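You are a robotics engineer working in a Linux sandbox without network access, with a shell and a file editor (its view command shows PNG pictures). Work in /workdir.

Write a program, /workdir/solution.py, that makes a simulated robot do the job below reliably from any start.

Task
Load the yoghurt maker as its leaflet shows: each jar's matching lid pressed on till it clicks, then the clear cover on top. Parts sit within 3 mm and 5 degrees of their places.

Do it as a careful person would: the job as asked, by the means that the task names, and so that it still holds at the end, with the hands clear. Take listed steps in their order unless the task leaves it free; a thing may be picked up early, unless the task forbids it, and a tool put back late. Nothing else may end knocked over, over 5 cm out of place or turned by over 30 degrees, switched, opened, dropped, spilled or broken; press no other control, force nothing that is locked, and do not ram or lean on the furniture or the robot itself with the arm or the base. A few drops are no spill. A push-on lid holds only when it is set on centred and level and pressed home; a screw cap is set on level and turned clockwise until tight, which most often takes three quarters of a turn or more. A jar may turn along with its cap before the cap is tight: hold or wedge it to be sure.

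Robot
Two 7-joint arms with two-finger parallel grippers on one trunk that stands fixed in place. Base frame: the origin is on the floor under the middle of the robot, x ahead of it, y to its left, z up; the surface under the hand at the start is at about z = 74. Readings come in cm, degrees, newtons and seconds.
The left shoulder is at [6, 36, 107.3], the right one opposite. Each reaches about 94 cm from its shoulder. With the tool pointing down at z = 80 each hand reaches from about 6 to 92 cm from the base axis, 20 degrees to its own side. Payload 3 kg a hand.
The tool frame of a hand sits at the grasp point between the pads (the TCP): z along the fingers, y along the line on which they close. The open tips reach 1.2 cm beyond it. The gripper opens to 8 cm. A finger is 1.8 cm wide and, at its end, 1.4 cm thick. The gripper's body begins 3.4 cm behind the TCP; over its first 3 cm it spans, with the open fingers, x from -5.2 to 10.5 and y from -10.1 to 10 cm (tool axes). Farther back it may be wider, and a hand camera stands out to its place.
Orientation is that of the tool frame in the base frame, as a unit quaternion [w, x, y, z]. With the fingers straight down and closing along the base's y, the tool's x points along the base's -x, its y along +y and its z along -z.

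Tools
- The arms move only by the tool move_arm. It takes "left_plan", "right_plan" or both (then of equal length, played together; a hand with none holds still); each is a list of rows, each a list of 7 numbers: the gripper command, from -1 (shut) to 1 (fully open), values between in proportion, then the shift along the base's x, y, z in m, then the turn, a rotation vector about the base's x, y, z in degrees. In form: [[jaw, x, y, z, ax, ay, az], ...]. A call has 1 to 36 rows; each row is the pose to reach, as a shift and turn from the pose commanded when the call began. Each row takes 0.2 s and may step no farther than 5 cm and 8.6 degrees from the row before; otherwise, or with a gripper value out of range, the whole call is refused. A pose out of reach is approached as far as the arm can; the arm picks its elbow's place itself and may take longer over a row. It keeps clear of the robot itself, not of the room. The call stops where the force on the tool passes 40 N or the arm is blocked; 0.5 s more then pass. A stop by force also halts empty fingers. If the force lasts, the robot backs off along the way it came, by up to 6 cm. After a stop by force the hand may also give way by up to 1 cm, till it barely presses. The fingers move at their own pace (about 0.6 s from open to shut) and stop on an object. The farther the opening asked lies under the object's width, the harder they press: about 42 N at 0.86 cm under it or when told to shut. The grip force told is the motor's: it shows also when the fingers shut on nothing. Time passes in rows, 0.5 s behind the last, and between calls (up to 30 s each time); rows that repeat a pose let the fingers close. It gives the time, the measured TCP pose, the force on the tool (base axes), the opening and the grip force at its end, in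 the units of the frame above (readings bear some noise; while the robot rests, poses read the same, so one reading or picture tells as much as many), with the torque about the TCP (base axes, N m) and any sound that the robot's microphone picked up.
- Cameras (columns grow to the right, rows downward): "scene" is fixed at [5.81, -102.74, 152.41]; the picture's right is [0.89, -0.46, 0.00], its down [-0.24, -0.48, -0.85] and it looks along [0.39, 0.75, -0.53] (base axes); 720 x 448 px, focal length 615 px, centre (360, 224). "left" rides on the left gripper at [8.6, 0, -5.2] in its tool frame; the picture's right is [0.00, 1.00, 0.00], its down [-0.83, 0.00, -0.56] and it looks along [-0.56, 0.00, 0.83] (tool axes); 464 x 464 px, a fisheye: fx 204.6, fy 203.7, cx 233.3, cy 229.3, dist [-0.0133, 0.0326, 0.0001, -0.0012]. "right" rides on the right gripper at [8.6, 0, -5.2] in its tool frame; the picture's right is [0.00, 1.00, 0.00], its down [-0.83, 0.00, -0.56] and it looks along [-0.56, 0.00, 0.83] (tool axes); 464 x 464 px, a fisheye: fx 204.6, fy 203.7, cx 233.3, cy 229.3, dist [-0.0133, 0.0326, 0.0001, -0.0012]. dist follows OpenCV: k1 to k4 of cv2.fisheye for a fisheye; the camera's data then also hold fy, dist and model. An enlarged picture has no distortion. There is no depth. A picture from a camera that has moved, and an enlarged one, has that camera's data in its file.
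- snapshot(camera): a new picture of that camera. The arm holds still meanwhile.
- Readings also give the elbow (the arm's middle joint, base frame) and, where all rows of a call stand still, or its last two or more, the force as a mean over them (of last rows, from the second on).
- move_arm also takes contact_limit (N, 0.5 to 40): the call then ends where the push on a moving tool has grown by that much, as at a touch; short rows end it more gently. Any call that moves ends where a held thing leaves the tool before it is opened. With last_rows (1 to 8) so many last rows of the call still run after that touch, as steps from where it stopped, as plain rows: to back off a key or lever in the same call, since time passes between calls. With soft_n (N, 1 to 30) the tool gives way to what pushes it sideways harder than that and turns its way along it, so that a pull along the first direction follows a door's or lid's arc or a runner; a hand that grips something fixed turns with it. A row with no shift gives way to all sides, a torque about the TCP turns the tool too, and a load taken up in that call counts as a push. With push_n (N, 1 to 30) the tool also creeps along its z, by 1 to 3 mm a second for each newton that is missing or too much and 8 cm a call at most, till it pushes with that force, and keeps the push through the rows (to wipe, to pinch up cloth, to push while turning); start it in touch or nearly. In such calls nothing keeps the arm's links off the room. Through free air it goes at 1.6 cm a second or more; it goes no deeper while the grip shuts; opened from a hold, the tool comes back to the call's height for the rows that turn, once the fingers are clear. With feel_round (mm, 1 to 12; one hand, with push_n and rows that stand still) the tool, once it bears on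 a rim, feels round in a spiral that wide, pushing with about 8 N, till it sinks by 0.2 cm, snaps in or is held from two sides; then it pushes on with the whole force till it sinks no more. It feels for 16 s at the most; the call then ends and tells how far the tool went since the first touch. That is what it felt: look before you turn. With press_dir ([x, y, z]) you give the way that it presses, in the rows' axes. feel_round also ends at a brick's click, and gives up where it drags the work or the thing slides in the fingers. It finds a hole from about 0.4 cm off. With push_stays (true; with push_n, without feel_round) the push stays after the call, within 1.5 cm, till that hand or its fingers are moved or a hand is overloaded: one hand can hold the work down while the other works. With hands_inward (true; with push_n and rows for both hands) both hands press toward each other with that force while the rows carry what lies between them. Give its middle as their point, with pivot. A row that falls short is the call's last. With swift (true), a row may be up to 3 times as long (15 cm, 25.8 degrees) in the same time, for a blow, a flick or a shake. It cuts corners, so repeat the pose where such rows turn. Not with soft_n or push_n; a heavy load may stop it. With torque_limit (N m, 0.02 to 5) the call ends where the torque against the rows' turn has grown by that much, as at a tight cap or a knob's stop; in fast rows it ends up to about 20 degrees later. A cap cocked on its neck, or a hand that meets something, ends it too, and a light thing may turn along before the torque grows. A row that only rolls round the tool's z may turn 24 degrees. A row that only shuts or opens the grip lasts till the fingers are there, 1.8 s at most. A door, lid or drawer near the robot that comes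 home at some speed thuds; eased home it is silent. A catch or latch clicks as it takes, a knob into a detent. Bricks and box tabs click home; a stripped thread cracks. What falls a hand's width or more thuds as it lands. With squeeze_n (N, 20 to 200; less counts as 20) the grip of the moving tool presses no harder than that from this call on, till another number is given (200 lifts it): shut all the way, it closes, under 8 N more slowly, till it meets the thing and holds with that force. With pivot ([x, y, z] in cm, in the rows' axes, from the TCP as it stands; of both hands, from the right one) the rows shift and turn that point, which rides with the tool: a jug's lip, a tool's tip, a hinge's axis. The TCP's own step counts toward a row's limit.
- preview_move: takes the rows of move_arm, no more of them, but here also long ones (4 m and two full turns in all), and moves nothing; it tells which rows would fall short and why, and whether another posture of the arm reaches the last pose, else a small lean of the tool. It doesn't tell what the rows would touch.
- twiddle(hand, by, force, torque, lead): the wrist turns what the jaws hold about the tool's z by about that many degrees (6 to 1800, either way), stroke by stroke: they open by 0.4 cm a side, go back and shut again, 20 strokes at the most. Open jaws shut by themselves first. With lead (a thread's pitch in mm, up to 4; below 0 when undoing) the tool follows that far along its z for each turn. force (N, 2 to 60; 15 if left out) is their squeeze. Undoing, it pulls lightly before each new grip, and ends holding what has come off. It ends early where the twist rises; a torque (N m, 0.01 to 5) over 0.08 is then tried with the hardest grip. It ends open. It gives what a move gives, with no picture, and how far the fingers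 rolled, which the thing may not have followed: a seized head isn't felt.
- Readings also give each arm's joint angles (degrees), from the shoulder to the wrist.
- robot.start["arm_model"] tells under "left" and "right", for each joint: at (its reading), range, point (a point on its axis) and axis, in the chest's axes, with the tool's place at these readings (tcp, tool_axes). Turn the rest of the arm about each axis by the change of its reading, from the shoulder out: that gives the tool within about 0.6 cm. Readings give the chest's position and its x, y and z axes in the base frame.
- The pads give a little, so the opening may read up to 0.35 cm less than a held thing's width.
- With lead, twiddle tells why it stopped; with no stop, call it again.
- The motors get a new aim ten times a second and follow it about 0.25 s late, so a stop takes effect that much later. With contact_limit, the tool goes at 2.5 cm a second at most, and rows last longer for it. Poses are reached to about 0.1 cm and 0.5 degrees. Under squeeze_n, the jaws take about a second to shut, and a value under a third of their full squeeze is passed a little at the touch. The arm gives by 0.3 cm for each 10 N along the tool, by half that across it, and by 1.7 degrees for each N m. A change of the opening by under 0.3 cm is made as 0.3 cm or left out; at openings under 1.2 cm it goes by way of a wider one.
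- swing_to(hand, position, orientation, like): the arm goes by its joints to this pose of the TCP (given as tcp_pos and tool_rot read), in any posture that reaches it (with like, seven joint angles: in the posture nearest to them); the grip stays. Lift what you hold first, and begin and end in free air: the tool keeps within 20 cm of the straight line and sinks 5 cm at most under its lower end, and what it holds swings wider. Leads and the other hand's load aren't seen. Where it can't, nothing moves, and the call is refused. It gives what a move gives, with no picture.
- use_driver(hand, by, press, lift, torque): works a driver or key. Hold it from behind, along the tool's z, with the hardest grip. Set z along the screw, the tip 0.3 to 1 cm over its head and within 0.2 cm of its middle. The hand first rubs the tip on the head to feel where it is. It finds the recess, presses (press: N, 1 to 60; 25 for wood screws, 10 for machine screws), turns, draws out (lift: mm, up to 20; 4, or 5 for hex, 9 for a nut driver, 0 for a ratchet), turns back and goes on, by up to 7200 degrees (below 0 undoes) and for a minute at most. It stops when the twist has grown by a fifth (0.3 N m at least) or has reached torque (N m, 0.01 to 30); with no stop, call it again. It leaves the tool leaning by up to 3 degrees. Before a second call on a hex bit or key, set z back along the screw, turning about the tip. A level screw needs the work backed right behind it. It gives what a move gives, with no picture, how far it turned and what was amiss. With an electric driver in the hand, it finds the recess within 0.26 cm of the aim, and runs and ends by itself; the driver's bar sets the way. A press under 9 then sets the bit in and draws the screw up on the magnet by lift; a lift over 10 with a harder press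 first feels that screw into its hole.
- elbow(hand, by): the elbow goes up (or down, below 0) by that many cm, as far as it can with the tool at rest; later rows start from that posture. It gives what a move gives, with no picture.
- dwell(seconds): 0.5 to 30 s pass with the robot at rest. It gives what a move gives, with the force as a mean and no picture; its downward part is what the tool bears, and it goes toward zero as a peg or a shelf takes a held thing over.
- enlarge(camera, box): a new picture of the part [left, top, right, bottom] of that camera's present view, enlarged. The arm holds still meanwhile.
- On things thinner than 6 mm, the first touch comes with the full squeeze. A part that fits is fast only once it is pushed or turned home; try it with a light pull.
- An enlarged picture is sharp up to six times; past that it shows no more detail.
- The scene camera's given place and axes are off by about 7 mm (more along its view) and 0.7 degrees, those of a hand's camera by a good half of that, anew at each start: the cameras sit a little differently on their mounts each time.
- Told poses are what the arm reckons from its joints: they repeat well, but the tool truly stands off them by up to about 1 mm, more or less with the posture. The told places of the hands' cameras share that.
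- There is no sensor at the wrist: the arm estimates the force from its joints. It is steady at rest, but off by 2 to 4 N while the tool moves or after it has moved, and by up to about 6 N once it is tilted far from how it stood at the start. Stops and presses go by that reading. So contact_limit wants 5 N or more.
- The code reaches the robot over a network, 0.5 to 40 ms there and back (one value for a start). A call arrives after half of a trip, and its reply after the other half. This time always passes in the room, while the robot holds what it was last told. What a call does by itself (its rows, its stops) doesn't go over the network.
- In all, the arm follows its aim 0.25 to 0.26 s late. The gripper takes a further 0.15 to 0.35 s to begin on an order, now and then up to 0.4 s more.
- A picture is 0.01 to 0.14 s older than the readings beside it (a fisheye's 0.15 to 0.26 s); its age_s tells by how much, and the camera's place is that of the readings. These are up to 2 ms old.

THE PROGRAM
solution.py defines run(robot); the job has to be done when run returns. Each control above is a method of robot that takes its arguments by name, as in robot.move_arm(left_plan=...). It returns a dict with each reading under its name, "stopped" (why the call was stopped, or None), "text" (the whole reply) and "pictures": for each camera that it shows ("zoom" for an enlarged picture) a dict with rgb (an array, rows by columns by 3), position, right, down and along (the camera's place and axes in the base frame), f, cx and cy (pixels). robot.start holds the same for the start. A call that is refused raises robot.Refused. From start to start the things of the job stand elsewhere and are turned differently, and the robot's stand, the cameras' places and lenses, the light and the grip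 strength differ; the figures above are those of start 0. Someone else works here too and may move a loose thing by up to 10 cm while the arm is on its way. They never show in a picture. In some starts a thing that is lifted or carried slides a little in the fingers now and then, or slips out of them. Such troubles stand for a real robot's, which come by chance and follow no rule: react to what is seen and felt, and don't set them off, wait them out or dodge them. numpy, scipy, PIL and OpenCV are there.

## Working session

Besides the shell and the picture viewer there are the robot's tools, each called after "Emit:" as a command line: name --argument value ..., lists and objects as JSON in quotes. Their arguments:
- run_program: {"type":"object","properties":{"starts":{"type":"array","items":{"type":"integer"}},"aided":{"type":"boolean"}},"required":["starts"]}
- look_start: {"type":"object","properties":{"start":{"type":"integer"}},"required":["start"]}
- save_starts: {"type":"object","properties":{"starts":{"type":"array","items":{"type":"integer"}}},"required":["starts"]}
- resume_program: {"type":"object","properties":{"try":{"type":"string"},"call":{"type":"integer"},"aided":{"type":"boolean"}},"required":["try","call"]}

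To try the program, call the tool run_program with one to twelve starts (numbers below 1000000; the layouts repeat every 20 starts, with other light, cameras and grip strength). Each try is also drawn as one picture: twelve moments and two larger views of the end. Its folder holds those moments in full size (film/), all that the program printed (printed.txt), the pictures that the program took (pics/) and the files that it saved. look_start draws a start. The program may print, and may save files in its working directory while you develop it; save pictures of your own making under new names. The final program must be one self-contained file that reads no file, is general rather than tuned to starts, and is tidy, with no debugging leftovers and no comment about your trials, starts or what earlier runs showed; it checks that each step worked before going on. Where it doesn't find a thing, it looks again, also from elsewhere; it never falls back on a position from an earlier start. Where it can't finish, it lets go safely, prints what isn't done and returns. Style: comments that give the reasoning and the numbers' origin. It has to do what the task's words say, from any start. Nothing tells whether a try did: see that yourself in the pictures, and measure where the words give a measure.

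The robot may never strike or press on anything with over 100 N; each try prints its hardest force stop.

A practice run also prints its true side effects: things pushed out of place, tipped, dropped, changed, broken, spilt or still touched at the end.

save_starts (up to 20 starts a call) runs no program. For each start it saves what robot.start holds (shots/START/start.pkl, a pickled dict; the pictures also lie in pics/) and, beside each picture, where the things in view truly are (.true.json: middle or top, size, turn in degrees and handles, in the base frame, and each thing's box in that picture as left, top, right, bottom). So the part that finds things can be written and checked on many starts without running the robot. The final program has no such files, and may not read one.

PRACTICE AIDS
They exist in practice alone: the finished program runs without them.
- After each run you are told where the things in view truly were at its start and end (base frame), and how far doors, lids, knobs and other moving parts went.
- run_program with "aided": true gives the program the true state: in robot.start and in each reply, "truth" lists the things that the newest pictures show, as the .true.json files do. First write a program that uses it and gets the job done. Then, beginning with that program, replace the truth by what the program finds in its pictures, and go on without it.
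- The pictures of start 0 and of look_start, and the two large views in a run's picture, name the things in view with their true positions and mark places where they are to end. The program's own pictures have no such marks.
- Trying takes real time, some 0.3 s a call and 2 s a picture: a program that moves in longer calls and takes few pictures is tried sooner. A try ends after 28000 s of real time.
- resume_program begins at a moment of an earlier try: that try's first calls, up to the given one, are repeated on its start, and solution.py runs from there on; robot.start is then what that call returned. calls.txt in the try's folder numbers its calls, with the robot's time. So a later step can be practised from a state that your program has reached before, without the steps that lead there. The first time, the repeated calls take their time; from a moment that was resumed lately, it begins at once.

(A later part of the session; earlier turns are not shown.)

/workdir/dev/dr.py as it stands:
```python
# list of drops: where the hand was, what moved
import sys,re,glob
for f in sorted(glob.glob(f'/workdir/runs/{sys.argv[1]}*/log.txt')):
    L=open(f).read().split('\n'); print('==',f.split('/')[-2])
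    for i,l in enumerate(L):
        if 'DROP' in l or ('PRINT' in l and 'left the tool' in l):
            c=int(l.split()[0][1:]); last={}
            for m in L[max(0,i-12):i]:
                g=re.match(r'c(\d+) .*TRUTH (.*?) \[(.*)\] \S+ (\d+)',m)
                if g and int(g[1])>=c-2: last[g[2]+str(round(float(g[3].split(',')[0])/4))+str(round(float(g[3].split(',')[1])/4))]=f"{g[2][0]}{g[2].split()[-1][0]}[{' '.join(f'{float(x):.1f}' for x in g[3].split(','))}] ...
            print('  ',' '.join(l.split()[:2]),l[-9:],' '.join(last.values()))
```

Emit:
run_program --starts '[41,42,44,45,46,49,51,53,54,55]' --aided true

```text
start 41: the program ran to its end; ended at 1687 s after 1096 calls; force stops 0; side effects: none; picture: runs/018_start41/film.png
truly, at the start (base frame, cm): yoghurt maker middle [71.8, 6.9, 77.5], turned -81.0 degrees; white yoghurt jar middle [77.1, 43.0, 78.3], turned -156.0 degrees; white yoghurt jar middle [78.5, 26.9, 78.3], turned -81.0 degrees; pink yoghurt jar middle [52.2, 38.3, 78.3], turned 61.0 degrees; pink yoghurt jar middle [68.8, 25.3, 78.3], turned -84.0 degrees; green yoghurt jar middle [74.7, 34.3, 78.3], turned -174.0 degrees; green yoghurt jar middle [51.7, 27.0, 78.3], turned 16.0 degrees; clear cover middle [76.0, -19.0, 79.1], turned -81.0 degrees; white jar lid middle [57.9, -10.1, 75.8], turned -81.0 degrees; white jar lid middle [48.1, 18.4, 75.8], turned -94.0 degrees; pink jar lid middle [59.2, -18.5, 75.8], turned -81.0 degrees; pink jar lid middle [48.4, 6.2, 75.8], turned -107.0 degrees; green jar lid middle [57.9, -32.5, 75.8], turned -15.0 degrees; green jar lid middle [60.0, -0.8, 75.8], turned -167.0 degrees; long wooden board middle [64.9, 5.7, 74.6], turned -81.0 degrees
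truly, at the end (base frame, cm): yoghurt maker middle [71.8, 6.9, 77.5], turned -81.0 degrees; white yoghurt jar middle [66.9, 13.6, 80.5], turned 171.0 degrees; white yoghurt jar middle [74.4, 14.9, 80.5], turned -101.0 degrees; pink yoghurt jar middle [68.2, 6.2, 80.5], turned 15.0 degrees; pink yoghurt jar middle [75.5, 7.4, 80.5], turned -114.0 degrees; green yoghurt jar middle [69.4, -1.1, 80.5], turned 136.0 degrees; green yoghurt jar middle [76.7, 0.1, 80.5], turned 16.0 degrees; clear cover middle [76.1, -19.0, 79.1], turned -81.0 degrees; white jar lid middle [50.8, 8.5, 78.0], turned -82.0 degrees; white jar lid middle [74.4, 14.9, 83.2], turned 155.0 degrees; pink jar lid middle [68.2, 6.2, 83.2], turned 104.0 degrees; pink jar lid middle [75.5, 7.4, 83.2], turned -28.0 degrees; green jar lid middle [69.4, -1.1, 83.2], turned -53.0 degrees; green jar lid middle [76.7, 0.1, 83.2], turned -136.0 degrees
c98 Looking again: the pink jar isn't where it was
c197 Looking again: DROP white jar
c297 Looking again: DROP pink jar
c491 Looking again: DROP white lid
c662 Looking again: DROP pink lid
c840 Looking again: no lid that is due was found where it can be gripped
c923 Looking again: no lid that is due was found where it can be gripped
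c1008 Looking again: no lid that is due was found where it can be gripped
c1093 Looking again: no lid that is due was found where it can be gripped
c1096 Not done: the white lid isn't in its place; the cover isn't in its place

start 42: the program ran to its end; ended at 1437 s after 1007 calls; force stops 0; side effects: none; picture: runs/018_start42/film.png
truly, at the start (base frame, cm): yoghurt maker middle [68.0, 5.9, 77.5], turned -78.0 degrees; white yoghurt jar middle [70.6, 41.7, 78.3], turned 178.0 degrees; white yoghurt jar middle [74.9, 29.5, 77.8], turned -67.0 degrees; pink yoghurt jar middle [45.8, 38.6, 78.3], turned 40.0 degrees; pink yoghurt jar middle [57.1, 20.7, 78.3], turned -161.0 degrees; green yoghurt jar middle [62.3, 31.9, 78.3], turned -138.0 degrees; green yoghurt jar middle [47.4, 21.8, 78.3], turned -78.0 degrees; clear cover middle [73.4, -19.7, 79.1], turned -78.0 degrees; white jar lid middle [57.0, -11.6, 75.8], turned 132.0 degrees; white jar lid middle [47.9, -12.6, 75.8], turned 78.0 degrees; pink jar lid middle [60.6, -18.9, 75.8], turned -169.0 degrees; pink jar lid middle [54.1, 5.5, 75.8], turned -171.0 degrees; green jar lid middle [52.7, -32.1, 75.8], turned -105.0 degrees; green jar lid middle [53.1, -3.4, 75.8], turned -78.0 degrees; long wooden board middle [61.1, 4.4, 74.6], turned -78.0 degrees; crank knob middle [85.1, -40.6, 75.7], turned -78.0 degrees
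truly, at the end (base frame, cm): yoghurt maker middle [68.1, 5.9, 77.5], turned -78.0 degrees; white yoghurt jar middle [62.9, 12.4, 80.5], turned 141.0 degrees; white yoghurt jar middle [70.2, 14.0, 80.5], turned -127.0 degrees; pink yoghurt jar middle [64.4, 5.2, 80.5], turned -24.0 degrees; pink yoghurt jar middle [71.8, 6.7, 80.5], turned 165.0 degrees; green yoghurt jar middle [66.0, -2.1, 80.5], turned -138.0 degrees; green yoghurt jar middle [73.3, -0.6, 80.5], turned -87.0 degrees; clear cover middle [73.5, -19.7, 79.1], turned -78.0 degrees; white jar lid middle [62.9, 12.4, 83.2], turned 97.0 degrees; white jar lid middle [70.2, 14.0, 83.2], turned 78.0 degrees; pink jar lid middle [63.0, 2.2, 81.9], turned 158.0 degrees; pink jar lid middle [71.8, 6.7, 83.2], turned -142.0 degrees; green jar lid middle [66.0, -2.1, 83.2], turned -174.0 degrees; green jar lid middle [73.3, -0.6, 83.2], turned -58.0 degrees
c104 Looking again: DROP pink jar
c287 Looking again: DROP pink jar
c517 Looking again: DROP white lid
c628 Looking again: DROP pink lid
c747 Looking again: no lid that is due was found where it can be gripped
c833 Looking again: no lid that is due was found where it can be gripped
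c919 Looking again: no lid that is due was found where it can be gripped
c1004 Looking again: no lid that is due was found where it can be gripped
c1007 Not done: the pink lid isn't in its place; the cover isn't in its place

start 44: the program ran to its end; ended at 969 s after 709 calls; force stops 0; side effects: none; picture: runs/018_start44/film.png
truly, at the start (base frame, cm): yoghurt maker middle [73.8, 12.3, 77.5], turned -82.0 degrees; white yoghurt jar middle [65.1, 48.7, 78.3], turned -166.0 degrees; white yoghurt jar middle [76.1, 29.6, 78.3], turned 103.0 degrees; pink yoghurt jar middle [63.0, 39.1, 78.3], turned 175.0 degrees; pink yoghurt jar middle [68.0, 30.4, 78.3], turned -82.0 degrees; green yoghurt jar middle [77.1, 40.4, 78.3], turned -58.0 degrees; green yoghurt jar middle [59.3, 29.2, 78.3], turned -82.0 degrees; clear cover middle [77.4, -13.6, 79.1], turned -82.0 degrees; white jar lid middle [59.4, -4.3, 75.8], turned -82.0 degrees; white jar lid middle [49.8, 24.8, 75.8], turned 170.0 degrees; pink jar lid middle [54.6, -16.0, 75.8], turned -168.0 degrees; pink jar lid middle [54.4, 12.5, 75.8], turned -163.0 degrees; green jar lid middle [60.1, -26.6, 75.8], turned 46.0 degrees; green jar lid middle [58.3, 4.1, 75.8], turned -82.0 degrees; long wooden board middle [66.8, 11.4, 74.6], turned -82.0 degrees
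truly, at the end (base frame, cm): yoghurt maker middle [73.8, 12.4, 77.5], turned -82.0 degrees; white yoghurt jar middle [69.0, 19.2, 80.5], turned 144.0 degrees; white yoghurt jar middle [76.5, 20.4, 80.5], turned -156.0 degrees; pink yoghurt jar middle [70.0, 11.9, 80.5], turned -175.0 degrees; pink yoghurt jar middle [77.5, 12.9, 80.5], turned -82.0 degrees; green yoghurt jar middle [71.1, 4.4, 80.5], turned -57.0 degrees; green yoghurt jar middle [78.5, 5.4, 80.5], turned -123.0 degrees; clear cover middle [73.8, 12.4, 83.1], turned -82.0 degrees; white jar lid middle [76.5, 20.4, 83.2], turned -33.0 degrees; white jar lid middle [69.0, 19.2, 83.2], turned -163.0 degrees; pink jar lid middle [70.0, 11.9, 83.2], turned -78.0 degrees; pink jar lid middle [77.5, 12.9, 83.2], turned -92.0 degrees; green jar lid middle [71.1, 4.4, 83.2], turned 86.0 degrees; green jar lid middle [78.5, 5.4, 83.2], turned -83.0 degrees
c105 Looking again: DROP pink jar
c372 Looking again: DROP white lid
c507 Looking again: DROP white lid
c619 Looking again: DROP cover
c709 Done: six jars, six clicked lids and the cover.

start 45: the program ran to its end; ended at 1409 s after 1060 calls; force stops 0; side effects: raib lid0 on the floor; picture: runs/018_start45/film.png
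truly, at the start (base frame, cm): yoghurt maker middle [60.4, -4.9, 77.5], turned -96.0 degrees; white yoghurt jar middle [59.2, 26.2, 78.3], turned 6.0 degrees; white yoghurt jar middle [37.9, 0.4, 78.3], turned 94.0 degrees; pink yoghurt jar middle [51.5, 23.7, 78.3], turned -96.0 degrees; pink yoghurt jar middle [59.3, 14.0, 78.3], turned -96.0 degrees; green yoghurt jar middle [69.0, 21.8, 78.3], turned -96.0 degrees; green yoghurt jar middle [41.5, 23.0, 78.3], turned 84.0 degrees; clear cover middle [57.5, -31.0, 79.1], turned -96.0 degrees; white jar lid middle [36.6, -14.5, 75.8], turned -88.0 degrees; white jar lid middle [45.3, 15.6, 75.8], turned -94.0 degrees; pink jar lid middle [43.0, -24.6, 75.8], turned 27.0 degrees; pink jar lid middle [46.5, 0.7, 75.8], turned 44.0 degrees; green jar lid middle [42.0, -37.6, 75.8], turned -82.0 degrees; green jar lid middle [45.6, -9.7, 75.8], turned -50.0 degrees; long wooden board middle [53.5, -4.2, 74.6], turned -96.0 degrees; green tea glass middle [91.0, 25.9, 78.3], turned -96.0 degrees
truly, at the end (base frame, cm): yoghurt maker middle [60.4, -4.9, 77.5], turned -96.0 degrees; white yoghurt jar middle [65.0, 2.2, 80.5], turned -45.0 degrees; white yoghurt jar middle [57.5, 3.0, 80.5], turned 84.0 degrees; pink yoghurt jar middle [56.6, -4.5, 80.5], turned -133.0 degrees; pink yoghurt jar middle [64.1, -5.4, 80.5], turned -147.0 degrees; green yoghurt jar middle [63.3, -12.7, 80.5], turned -147.0 degrees; green yoghurt jar middle [55.8, -12.0, 80.5], turned 43.0 degrees; clear cover middle [57.5, -31.0, 79.1], turned -96.0 degrees; white jar lid middle [65.0, 2.2, 83.2], turned -133.0 degrees; pink jar lid middle [56.6, -4.5, 83.2], turned 47.0 degrees; pink jar lid middle [64.1, -5.4, 83.2], turned 92.0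 degrees; green jar lid middle [39.6, -29.0, 75.8], turned -81.0 degrees; green jar lid middle [63.3, -12.7, 83.2], turned -27.0 degrees; crank knob middle [62.0, -54.4, 75.7], turned -96.0 degrees
c155 Looking again: DROP pink jar
c228 Looking again: stopped in row 5 (left hand): the held thing left the tool; the commanded pose is now the measured one
c415 Looking again: DROP pink lid
c551 Looking again: DROP white lid
c683 Looking again: no part that is due can be gripped and brought to its place
c781 Looking again: no part that is due can be gripped and brought to its place
c873 Looking again: the green lid isn't where it was
c978 Looking again: no part that is due can be gripped and brought to its place
c1060 Not done: the white lid isn't in its place; the green lid isn't in its place; the cover isn't in its place

start 46: the program ran to its end; ended at 1921 s after 1297 calls; force stops 0; side effects: none; picture: runs/018_start46/film.png
truly, at the start (base frame, cm): yoghurt maker middle [76.4, 11.0, 77.5], turned -76.0 degrees; white yoghurt jar middle [64.1, 43.7, 78.3], turned -27.0 degrees; white yoghurt jar middle [60.1, 11.3, 78.3], turned -69.0 degrees; pink yoghurt jar middle [58.3, 34.8, 78.3], turned -76.0 degrees; pink yoghurt jar middle [66.7, 33.3, 78.3], turned 97.0 degrees; green yoghurt jar middle [75.4, 39.0, 78.3], turned -76.0 degrees; green yoghurt jar middle [60.4, 26.3, 78.3], turned -76.0 degrees; clear cover middle [82.7, -14.5, 79.1], turned -76.0 degrees; white jar lid middle [57.0, -9.3, 75.8], turned 22.0 degrees; white jar lid middle [52.9, 21.6, 75.8], turned -157.0 degrees; pink jar lid middle [69.0, -10.0, 75.8], turned -165.0 degrees; pink jar lid middle [50.3, 29.7, 75.8], turned -113.0 degrees; green jar lid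 middle [67.2, -27.6, 75.8], turned -166.0 degrees; green jar lid middle [57.7, 3.4, 75.8], turned -162.0 degrees
truly, at the end (base frame, cm): yoghurt maker middle [76.5, 10.9, 77.5], turned -76.0 degrees; white yoghurt jar middle [78.4, 19.0, 80.5], turned -76.0 degrees; white yoghurt jar middle [71.1, 17.3, 80.5], turned -69.0 degrees; pink yoghurt jar middle [72.8, 10.0, 80.5], turned 63.0 degrees; pink yoghurt jar middle [80.1, 11.9, 80.5], turned 117.0 degrees; green yoghurt jar middle [81.9, 4.5, 80.5], turned -37.0 degrees; green yoghurt jar middle [74.6, 2.7, 80.5], turned 147.0 degrees; clear cover middle [76.4, 10.9, 83.1], turned -76.0 degrees; white jar lid middle [78.4, 19.0, 83.2], turned 112.0 degrees; white jar lid middle [71.1, 17.3, 83.2], turned -77.0 degrees; pink jar lid middle [72.8, 10.0, 83.2], turned -136.0 degrees; pink jar lid middle [80.1, 11.9, 83.2], turned -114.0 degrees; green jar lid middle [74.6, 2.7, 83.2], turned 140.0 degrees; green jar lid middle [81.9, 4.5, 83.2], turned 178.0 degrees
c71 Looking again: DROP flip
c148 Looking again: DROP green jar
c300 Looking again: DROP white jar
c401 Looking again: DROP pink jar
c502 Looking again: the place for the green jar isn't where it was
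c585 Looking again: DROP green jar
c676 Looking again: the place for the green jar isn't where it was
c1028 Looking again: the place for the cover isn't where it was
c1104 Looking again: the place for the cover isn't where it was
c1181 Looking again: the place for the cover isn't where it was
c1297 Done: six jars, six clicked lids and the cover.

start 49: the program ran to its end; ended at 1686 s after 1177 calls; force stops 0; side effects: none; picture: runs/018_start49/film.png
truly, at the start (base frame, cm): yoghurt maker middle [63.6, -9.8, 77.5], turned -94.0 degrees; white yoghurt jar middle [44.3, 21.4, 78.3], turned -36.0 degrees; white yoghurt jar middle [72.9, 6.7, 78.3], turned 179.0 degrees; pink yoghurt jar middle [56.9, 22.1, 78.3], turned -93.0 degrees; pink yoghurt jar middle [61.4, 13.6, 78.3], turned -152.0 degrees; green yoghurt jar middle [71.2, 17.3, 78.3], turned -94.0 degrees; green yoghurt jar middle [50.2, 11.0, 78.3], turned -34.0 degrees; clear cover middle [61.7, -35.9, 79.1], turned -94.0 degrees; white jar lid middle [46.1, -23.0, 75.8], turned -94.0 degrees; white jar lid middle [41.3, 8.7, 75.8], turned 149.0 degrees; pink jar lid middle [41.8, -31.6, 75.8], turned -71.0 degrees; pink jar lid middle [41.6, -1.2, 75.8], turned 142.0 degrees; green jar lid middle [40.7, -42.1, 75.8], turned -47.0 degrees; green jar lid middle [42.5, -14.4, 75.8], turned 99.0 degrees; red napkin middle [80.9, -42.6, 76.5], its own corners [[86.3, -33.7, 74.2], [78.9, -39.5, 74.1], [78.8, -53.8, 74.1], [86.6, -39.0, 74.1]], 17% lying open; crank knob middle [67.0, -59.1, 75.7], turned -94.0 degrees
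truly, at the end (base frame, cm): yoghurt maker middle [63.7, -9.8, 77.5], turned -94.0 degrees; white yoghurt jar middle [60.5, -2.0, 80.5], turned -110.0 degrees; white yoghurt jar middle [67.9, -2.5, 80.5], turned -170.0 degrees; pink yoghurt jar middle [60.0, -9.5, 80.5], turned -53.0 degrees; pink yoghurt jar middle [67.4, -10.1, 80.5], turned 177.0 degrees; green yoghurt jar middle [59.5, -17.0, 80.5], turned -171.0 degrees; green yoghurt jar middle [66.9, -17.6, 80.5], turned -44.0 degrees; clear cover middle [61.7, -35.9, 79.1], turned -94.0 degrees; white jar lid middle [67.9, -2.5, 83.2], turned -84.0 degrees; white jar lid middle [60.5, -2.0, 83.2], turned -132.0 degrees; pink jar lid middle [67.4, -10.1, 83.2], turned -151.0 degrees; pink jar lid middle [48.4, 20.0, 78.0], turned 90.0 degrees; green jar lid middle [59.5, -17.0, 83.2], turned 12.0 degrees; green jar lid middle [66.9, -17.6, 83.2], turned 98.0 degrees
c162 Looking again: DROP white jar
c233 Looking again: stopped in row 4 (right hand): the held thing left the tool; the commanded pose is now the measured one
c339 Looking again: DROP white jar
c440 Looking again: DROP green jar
c572 Looking again: DROP pink lid
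c810 Looking again: no part that is due can be gripped and brought to its place
c895 Looking again: no lid that is due was found where it can be gripped
c1033 Looking again: the pink lid doesn't go home
c1168 Looking again: the pink lid doesn't go home
c1177 Not done: the pink lid isn't in its place; the cover isn't in its place

start 51: the program ran to its end; ended at 1327 s after 926 calls; force stops 0; side effects: none; picture: runs/018_start51/film.png
truly, at the start (base frame, cm): yoghurt maker middle [73.7, -3.5, 77.5], turned -93.0 degrees; white yoghurt jar middle [68.0, 32.0, 78.3], turned 5.0 degrees; white yoghurt jar middle [62.5, 17.3, 78.3], turned -74.0 degrees; pink yoghurt jar middle [71.6, 23.3, 78.3], turned -123.0 degrees; pink yoghurt jar middle [83.3, 13.8, 78.3], turned -165.0 degrees; green yoghurt jar middle [80.6, 23.7, 78.3], turned -93.0 degrees; green yoghurt jar middle [53.7, 19.3, 78.3], turned -153.0 degrees; clear cover middle [72.5, -29.7, 79.1], turned -93.0 degrees; white jar lid middle [59.7, -20.6, 75.8], turned -146.0 degrees; white jar lid middle [57.8, 8.3, 75.8], turned -93.0 degrees; pink jar lid middle [49.4, -26.5, 75.8], turned 16.0 degrees; pink jar lid middle [57.4, -0.2, 75.8], turned -93.0 degrees; green jar lid middle [50.9, -36.7, 75.8], turned -17.0 degrees; green jar lid middle [60.8, -9.8, 75.8], turned -1.0 degrees; long wooden board middle [66.7, -3.2, 74.6], turned -93.0 degrees; red napkin middle [91.9, -35.9, 76.5], its own corners [[97.0, -26.9, 74.2], [89.7, -32.9, 74.1], [90.0, -47.2, 74.1], [97.5, -32.2, 74.1]], 17% lying open
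truly, at the end (base frame, cm): yoghurt maker middle [73.8, -3.4, 77.5], turned -93.0 degrees; white yoghurt jar middle [70.3, 4.3, 80.5], turned 31.0 degrees; white yoghurt jar middle [77.9, 3.8, 80.5], turned -144.0 degrees; pink yoghurt jar middle [70.0, -3.3, 80.5], turned -89.0 degrees; pink yoghurt jar middle [77.5, -3.6, 80.5], turned 114.0 degrees; green yoghurt jar middle [69.6, -10.7, 80.5], turned -122.0 degrees; green yoghurt jar middle [77.1, -11.0, 80.5], turned -175.0 degrees; clear cover middle [73.6, -3.4, 83.1], turned -93.0 degrees; white jar lid middle [70.3, 4.3, 83.2], turned -96.0 degrees; white jar lid middle [77.9, 3.8, 83.2], turned -43.0 degrees; pink jar lid middle [70.0, -3.3, 83.2], turned -44.0 degrees; pink jar lid middle [77.5, -3.6, 83.2], turned -138.0 degrees; green jar lid middle [69.6, -10.7, 83.2], turned 13.0 degrees; green jar lid middle [77.1, -11.0, 83.2], turned -32.0 degrees
c104 Looking again: DROP pink jar
c196 Looking again: the green jar isn't where it was
c267 Looking again: DROP green jar
c391 Looking again: DROP white jar
c631 Looking again: DROP pink lid
c707 Looking again: the place for the pink lid isn't where it was
c926 Done: six jars, six clicked lids and the cover.

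start 53: the program ran to its end; ended at 1346 s after 949 calls; force stops 0; side effects: none; picture: runs/018_start53/film.png
truly, at the start (base frame, cm): yoghurt maker middle [58.3, 7.5, 77.5], turned -89.0 degrees; white yoghurt jar middle [37.7, 34.4, 78.3], turned -135.0 degrees; white yoghurt jar middle [65.6, 26.3, 78.3], turned -155.0 degrees; pink yoghurt jar middle [53.4, 39.1, 78.3], turned -114.0 degrees; pink yoghurt jar middle [54.6, 26.1, 78.3], turned -89.0 degrees; green yoghurt jar middle [63.2, 35.1, 78.3], turned -89.0 degrees; green yoghurt jar middle [43.5, 22.3, 78.3], turned 1.0 degrees; clear cover middle [59.0, -18.7, 79.1], turned -89.0 degrees; white jar lid middle [42.2, -7.5, 75.8], turned -89.0 degrees; white jar lid middle [34.9, 19.3, 75.8], turned 145.0 degrees; pink jar lid middle [38.1, -17.3, 75.8], turned 94.0 degrees; pink jar lid middle [35.0, 10.1, 75.8], turned 101.0 degrees; green jar lid middle [46.9, -24.3, 75.8], turned 101.0 degrees; green jar lid middle [42.0, 1.0, 75.8], turned -89.0 degrees; long wooden board middle [51.3, 7.3, 74.6], turned -89.0 degrees
truly, at the end (base frame, cm): yoghurt maker middle [58.3, 7.4, 77.5], turned -89.0 degrees; white yoghurt jar middle [61.9, 15.1, 80.5], turned -85.0 degrees; white yoghurt jar middle [54.3, 14.8, 80.5], turned -159.0 degrees; pink yoghurt jar middle [62.1, 7.6, 80.5], turned -144.0 degrees; pink yoghurt jar middle [54.5, 7.3, 80.5], turned -168.0 degrees; green yoghurt jar middle [54.8, -0.2, 80.5], turned -58.0 degrees; green yoghurt jar middle [62.3, 0.1, 80.5], turned -9.0 degrees; clear cover middle [59.0, -18.7, 79.1], turned -88.0 degrees; white jar lid middle [42.9, 3.7, 75.8], turned -127.0 degrees; white jar lid middle [61.9, 15.1,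 83.2], turned 124.0 degrees; pink jar lid middle [38.2, -17.3, 75.8], turned 94.0 degrees; pink jar lid middle [62.1, 7.6, 83.2], turned 80.0 degrees; green jar lid middle [62.3, 0.1, 83.2], turned 131.0 degrees; green jar lid middle [18.5, -3.3, 5.2], turned 167.0 degrees; crank knob middle [66.6, -41.3, 75.7], turned -89.0 degrees
c77 Looking again: DROP flip
c153 Looking again: DROP pink jar
c254 Looking again: DROP white jar
c496 Looking again: DROP green lid
c651 Looking again: DROP white lid
c714 Looking again: the green lid isn't seen in its place
c771 Looking again: the green lid isn't seen in its place
c830 Looking again: the green lid isn't seen in its place
c891 Looking again: the green lid isn't seen in its place
c949 Not done: the white lid isn't in its place; the pink lid isn't in its place; the cover isn't in its place; a green lid hasn't clicked

start 54: the program ran to its end; ended at 1490 s after 1061 calls; force stops 0; side effects: none; picture: runs/018_start54/film.png
truly, at the start (base frame, cm): yoghurt maker middle [63.6, 8.7, 77.5], turned -86.0 degrees; white yoghurt jar middle [56.7, 40.8, 78.3], turned 20.0 degrees; white yoghurt jar middle [70.8, 29.1, 78.3], turned -115.0 degrees; pink yoghurt jar middle [45.9, 42.1, 78.3], turned -2.0 degrees; pink yoghurt jar middle [59.0, 29.8, 78.3], turned -40.0 degrees; green yoghurt jar middle [67.5, 36.5, 78.3], turned -86.0 degrees; green yoghurt jar middle [40.2, 27.0, 78.3], turned -180.0 degrees; clear cover middle [65.2, -17.4, 79.1], turned -86.0 degrees; white jar lid middle [42.3, -7.1, 75.8], turned -10.0 degrees; white jar lid middle [42.8, 19.2, 75.8], turned 142.0 degrees; pink jar lid middle [51.4, -12.7, 75.8], turned -47.0 degrees; pink jar lid middle [41.0, 8.8,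 75.8], turned -81.0 degrees; green jar lid middle [46.1, -29.0, 75.8], turned -49.0 degrees; green jar lid middle [47.5, 1.7, 75.8], turned -86.0 degrees; long wooden board middle [56.6, 8.3, 74.6], turned -86.0 degrees
truly, at the end (base frame, cm): yoghurt maker middle [63.6, 8.7, 77.5], turned -87.0 degrees; white yoghurt jar middle [67.0, 16.4, 80.5], turned -59.0 degrees; white yoghurt jar middle [59.5, 15.9, 80.5], turned -96.0 degrees; pink yoghurt jar middle [59.9, 8.5, 80.5], turned -11.0 degrees; pink yoghurt jar middle [67.3, 9.0, 80.5], turned -131.0 degrees; green yoghurt jar middle [67.9, 1.4, 80.5], turned -89.0 degrees; green yoghurt jar middle [60.4, 1.0, 80.5], turned 175.0 degrees; clear cover middle [65.3, -17.4, 79.1], turned -86.0 degrees; white jar lid middle [59.5, 15.9, 83.2], turned -140.0 degrees; white jar lid middle [67.0, 16.4, 83.2], turned -135.0 degrees; pink jar lid middle [67.3, 9.0, 83.2], turned -87.0 degrees; pink jar lid middle [57.3, 10.9, 81.9], turned -115.0 degrees; green jar lid middle [60.4, 1.0, 83.2], turned -39.0 degrees; green jar lid middle [67.9, 1.4, 83.2], turned -77.0 degrees
c74 Looking again: DROP flip
c150 Looking again: DROP pink jar
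c276 Looking again: DROP green jar
c425 Looking again: DROP green jar
c561 Looking again: DROP pink lid
c802 Looking again: no lid that is due was found where it can be gripped
c887 Looking again: no lid that is due was found where it can be gripped
c972 Looking again: no lid that is due was found where it can be gripped
c1058 Looking again: no lid that is due was found where it can be gripped
c1061 Not done: the pink lid isn't in its place; the cover isn't in its place

start 55: the program ran to its end; ended at 1512 s after 1057 calls; force stops 0; side effects: none; picture: runs/018_start55/film.png
truly, at the start (base frame, cm): yoghurt maker middle [74.1, 1.8, 77.5], turned -9.0 degrees; white yoghurt jar middle [71.7, 28.6, 78.3], turned 153.0 degrees; white yoghurt jar middle [79.8, 14.7, 78.3], turned -94.0 degrees; pink yoghurt jar middle [62.7, 28.7, 78.3], turned -172.0 degrees; pink yoghurt jar middle [71.1, 15.3, 78.3], turned -94.0 degrees; green yoghurt jar middle [83.1, 23.2, 78.3], turned 141.0 degrees; green yoghurt jar middle [54.8, 21.3, 78.3], turned 149.0 degrees; clear cover middle [71.0, -29.7, 79.1], turned -94.0 degrees; white jar lid middle [64.5, -12.9, 75.8], turned -174.0 degrees; white jar lid middle [54.1, 10.9, 75.8], turned -37.0 degrees; pink jar lid middle [51.3, -24.9, 75.8], turned -154.0 degrees; pink jar lid middle [50.8, 1.9, 75.8], turned -80.0 degrees; green jar lid middle [54.5, -39.1, 75.8], turned 68.0 degrees; green jar lid middle [56.0, -8.3, 75.8], turned -94.0 degrees; long wooden board middle [65.9, -3.0, 74.6], turned -94.0 degrees
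truly, at the end (base frame, cm): yoghurt maker middle [74.1, 1.8, 77.5], turned -9.0 degrees; white yoghurt jar middle [67.2, 6.7, 80.5], turned 126.0 degrees; white yoghurt jar middle [66.1, -0.7, 80.5], turned 6.0 degrees; pink yoghurt jar middle [73.5, -1.9, 80.5], turned 138.0 degrees; pink yoghurt jar middle [74.7, 5.5, 80.5], turned -94.0 degrees; green yoghurt jar middle [82.0, 4.3, 80.5], turned 150.0 degrees; green yoghurt jar middle [80.8, -3.2, 80.5], turned 140.0 degrees; clear cover middle [71.0, -29.7, 79.1], turned -94.0 degrees; white jar lid middle [64.6, -12.3, 75.8], turned -166.0 degrees; white jar lid middle [67.2, 6.7, 83.2], turned -17.0 degrees; pink jar lid middle [73.5, -1.9, 83.2], turned -177.0 degrees; pink jar lid middle [74.7, 5.5, 83.2], turned -20.0 degrees; green jar lid middle [73.5, -14.5, 75.8], turned -23.0 degrees; green jar lid middle [82.0, 4.3, 83.2], turned -135.0 degrees
c57 Looking again: no part that is due can be gripped and brought to its place
c229 Looking again: DROP white jar
c389 Looking again: DROP green lid
c534 Looking again: DROP pink lid
c702 Looking again: DROP white lid
c793 Looking again: no part that is due can be gripped and brought to its place
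c882 Looking again: no part that is due can be gripped and brought to its place
c972 Looking again: no part that is due can be gripped and brought to its place
c1057 Not done: the white lid isn't in its place; the green lid isn't in its place; the cover isn't in its place
```

```bash
cd /workdir; python3 dev/dr.py 018 | grep -v " jar [wpg]j\[[0-9. -]*\]t0$" | cut -c1-130
```

```text
== 018_start41
   c491 p117 white lid wl[66.8 2.2 82.0]t107
   c662 p154  pink lid wl[51.8 1.7 78.0]t90 pl[56.7 -3.8 75.8]t180 wl[50.8 8.5 78.0]t90
== 018_start42
   c104 p26  pink jar pj[72.7 5.8 81.3]t49 gj[73.2 -0.7 80.5]t0
   c517 p121 white lid wl[57.6 -9.3 75.8]t0
   c628 p146  pink lid pl[63.0 2.2 81.9]t90
== 018_start44
   c372 p88 white lid wl[54.0 24.1 75.8]t0
   c507 p119 white lid wl[69.0 19.2 83.3]t0
   c619 p145 ROP cover pj[70.0 11.9 80.5]t0 gj[78.5 5.4 80.5]t0 cc[75.7 -3.4 82.7]t20 pl[70.0 11.9 83.2]t0 gl[78.5 5.4 83.2]t0
== 018_start45
   c228 p55 sured one pj[52.2 17.2 78.3]t0
   c415 p98  pink lid pl[49.4 -0.3 75.8]t0
   c551 p130 white lid wl[19.9 -11.0 5.8]t13
== 018_start46
   c71 p17 DROP flip gl[66.4 -24.9 80.5]t110 gl[66.4 -27.4 75.8]t180
   c148 p35 green jar ym[76.5 11.0 77.5]t0 gj[61.9 23.5 77.8]t90
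   c300 p71 white jar wj[78.4 19.1 80.5]t0 wj[71.8 18.2 81.2]t57
   c401 p95  pink jar pj[72.9 9.0 81.1]t60
   c585 p138 green jar wj[71.0 17.3 80.5]t0 pj[72.8 10.0 80.5]t0 gj[61.8 20.3 77.8]t90
== 018_start49
   c233 p55 sured one wj[51.9 9.0 78.3]t0
   c440 p103 green jar gj[65.9 7.3 77.8]t90
   c572 p134  pink lid pl[47.4 -5.3 75.8]t180
== 018_start51
   c104 p26  pink jar wj[77.8 3.7 80.5]t0 pj[71.1 4.0 81.1]t112
   c631 p149  pink lid pl[61.5 0.1 75.8]t0
== 018_start53
   c77 p17 DROP flip gl[40.0 2.2 80.5]t110 gl[37.5 2.2 75.8]t180
   c153 p35  pink jar pj[56.0 23.5 77.8]t90
   c254 p59 white jar wj[64.6 27.4 77.8]t90
   c496 p114 green lid gl[37.3 6.2 75.8]t180
   c651 p149 white lid wl[42.9 3.7 75.8]t180 gl[36.8 4.5 78.0]t90 gl[18.5 -3.3 5.2]t180
== 018_start54
   c74 p17 DROP flip wl[43.4 -6.3 75.8]t180
   c425 p101 green jar gj[47.4 26.8 77.8]t90 wl[42.1 17.5 75.8]t0
   c561 p132  pink lid pl[57.3 11.0 82.0]t90
== 018_start55
   c229 p58 white jar wj[67.7 7.3 81.2]t19
   c389 p95 green lid gl[72.9 -13.5 78.1]t105 gl[73.5 -14.5 75.8]t180
   c534 p128  pink lid pl[59.1 -16.6 75.8]t0
   c702 p167 white lid wl[64.6 -12.3 75.8]t180
```

```bash
cd /workdir && f() { dev/lg $1 $2 $3 ${4:-150} | grep " hunt\|PRINT\|look_closely\|confirmed\|lower\|TRUTH.*lid\|preview" | sed 's/ yaw [-0-9.]*//; s/ t[0-9]* / /; s/\(\.[0-9]\)0\b/\1/g'; }; echo 41; f 018_start41 812 840 | tail -7; echo 42; f 018_start42 629 720|tail -5; echo 54;  f 018_start54 803 887|tail -3; echo 55; f 018_start55 703 793 | tail -7;  echo 46; dev/lg 018_start46 1026 1028 | grep -v TRUTH;  dev/lg 018_start46 501 502 | grep -v TRUTH
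```

```text
41
c828 p192 TRUTH pink jar lid [68.1, 6.2, 85.1] 103.0 0
c829 p192 TRUTH pink jar lid [68.1, 6.3, 85.1] 103.0 0
c830 p192 TRUTH pink jar lid [68.1, 6.2, 83.3] 103.0 0
c830 p192 lower None <pink lid [68.14 6.35 82.68] lean 0.5 s0.6> [68.08 6.27 84.57] 5.44
c834 p193 confirmed <carry left pink lid [68.13 6.35 84.05] [-30. -0. 0.] -> [68.13 6.35 84.05] [-30. -0. 0.] c0.6>
c839 p194 TRUTH pink jar lid [68.2, 6.2, 83.2] 104.0 0
c840 p194 PRINT Looking again: no lid that is due was found where it can be gripped
42
c684 p160 hunt <lid [ 91.78 -18.06 75.33] lean 39.1 s0.3>
c684 p160 hunt <lid [63.31 2.87 81.88] lean 89.2 s0.52>
c715 p168 hunt <lid [ 91.77 -17.98 75.36] lean 40.1 s0.28>
c715 p168 hunt <lid [63.31 2.86 81.88] lean 89.3 s0.5>
c716 p168 confirmed <carry right green lid [ 52.81 -31.96 76.7 ] [50. -0. 0.] -> [66.04 -2.14 84.04] [-30. -0. 0.] c0.9>
54
c887 p207 hunt <lid [ 85.29 -13.39 74.16] lean 12.7 s0.24>
c887 p207 hunt <lid [56.76 11.14 81.92] lean 89.4 s0.48>
c887 p207 PRINT Looking again: no lid that is due was found where it can be gripped
55
c757 p181 hunt <lid [82.12 4.26 83.03] lean 13.5 s0.3>
c785 p189 hunt <lid [ 73.65 -14.44 75.2 ] lean 4.1 s0.48>
c785 p189 hunt <lid [82.14 4.38 83.07] lean 15.3 s0.28>
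c786 p189 confirmed <carry right white lid [ 64.65 -12.12 77.01] [91. -6. -2.] -> [66.07 -0.72 84.09] [120. -0. 0.] c1.7>
c793 p191 hunt <lid [ 64.58 -12.25 75.37] lean 3.1 s0.69>
c793 p191 look_closely <white lid [ 64.59 -12.32 76.67] lean 176.9 s0.69>
c793 p191 PRINT Looking again: no part that is due can be gripped and brought to its place
46
c1027 p227 t1585 refine <cover [76.55 10.93 86.41] lean 0.4 yaw 103.6 s0.58> [76.59 10.9 93.51]
c1027 p227 t1585 refine <cover [76.55 10.93 86.41] lean 0.4 yaw 103.6 s0.58> [76.6 10.91 93.51]
c1027 p227 t1585 measure None <cover [ 3.25 -0.07 6.72] lean 155.1 yaw 108.4 s0.58> <cover [76.55 10.93 86.41] lean 0.4 yaw 103.6 s0.58> 2.72
c1028 p228 t1585 fit_maker <maker [76.43 10.9 75.25] lean 0.0 yaw -76.2 s0.25>
c1028 p228 t1585 PRINT Looking again: the place for the cover isn't where it was
c501 p119 t781 measure None <green jar [-3.63 -0.12 2.35] lean 119.3 yaw 47.4 s0.68> <green jar [74.38 2.86 86.88] lean 2.3 yaw 23.1 s0.68> 5.10
c502 p120 t781 fit_maker <maker [76.41 10.9 75.25] lean 0.0 yaw -76.2 s0.03>
c502 p120 t781 PRINT Looking again: the place for the green jar isn't where it was
```

```bash
cd /workdir && ls && wc -l src/*.py && cat dev/build.sh && dev/build.sh final && wc -l solution.py && grep -n "open(\|pickle\|truth" solution.py
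```

```text
dev
pics
runs
shots
solution.py
src
start0
  118 src/10_head.py
  108 src/20_view.py
  141 src/30_maker.py
  133 src/40_outline.py
   43 src/45_solids.py
  196 src/50_search.py
  203 src/60_arm.py
  170 src/70_plan.py
  143 src/80_handle.py
  326 src/90_job.py
 1581 total
#!/bin/sh
# usage: dev/build.sh [final]   (default: with logging wrapper; extra python lines may follow in $EXTRA)
cd /workdir
if [ "$1" = final ]; then cat src/*.py > solution.py; else cat src/*.py dev/debug.py > solution.py; echo "$EXTRA" >> solution.py; fi
python3 -B -c "import solution" && wc -l solution.py
1581 solution.py
1581 solution.py
```

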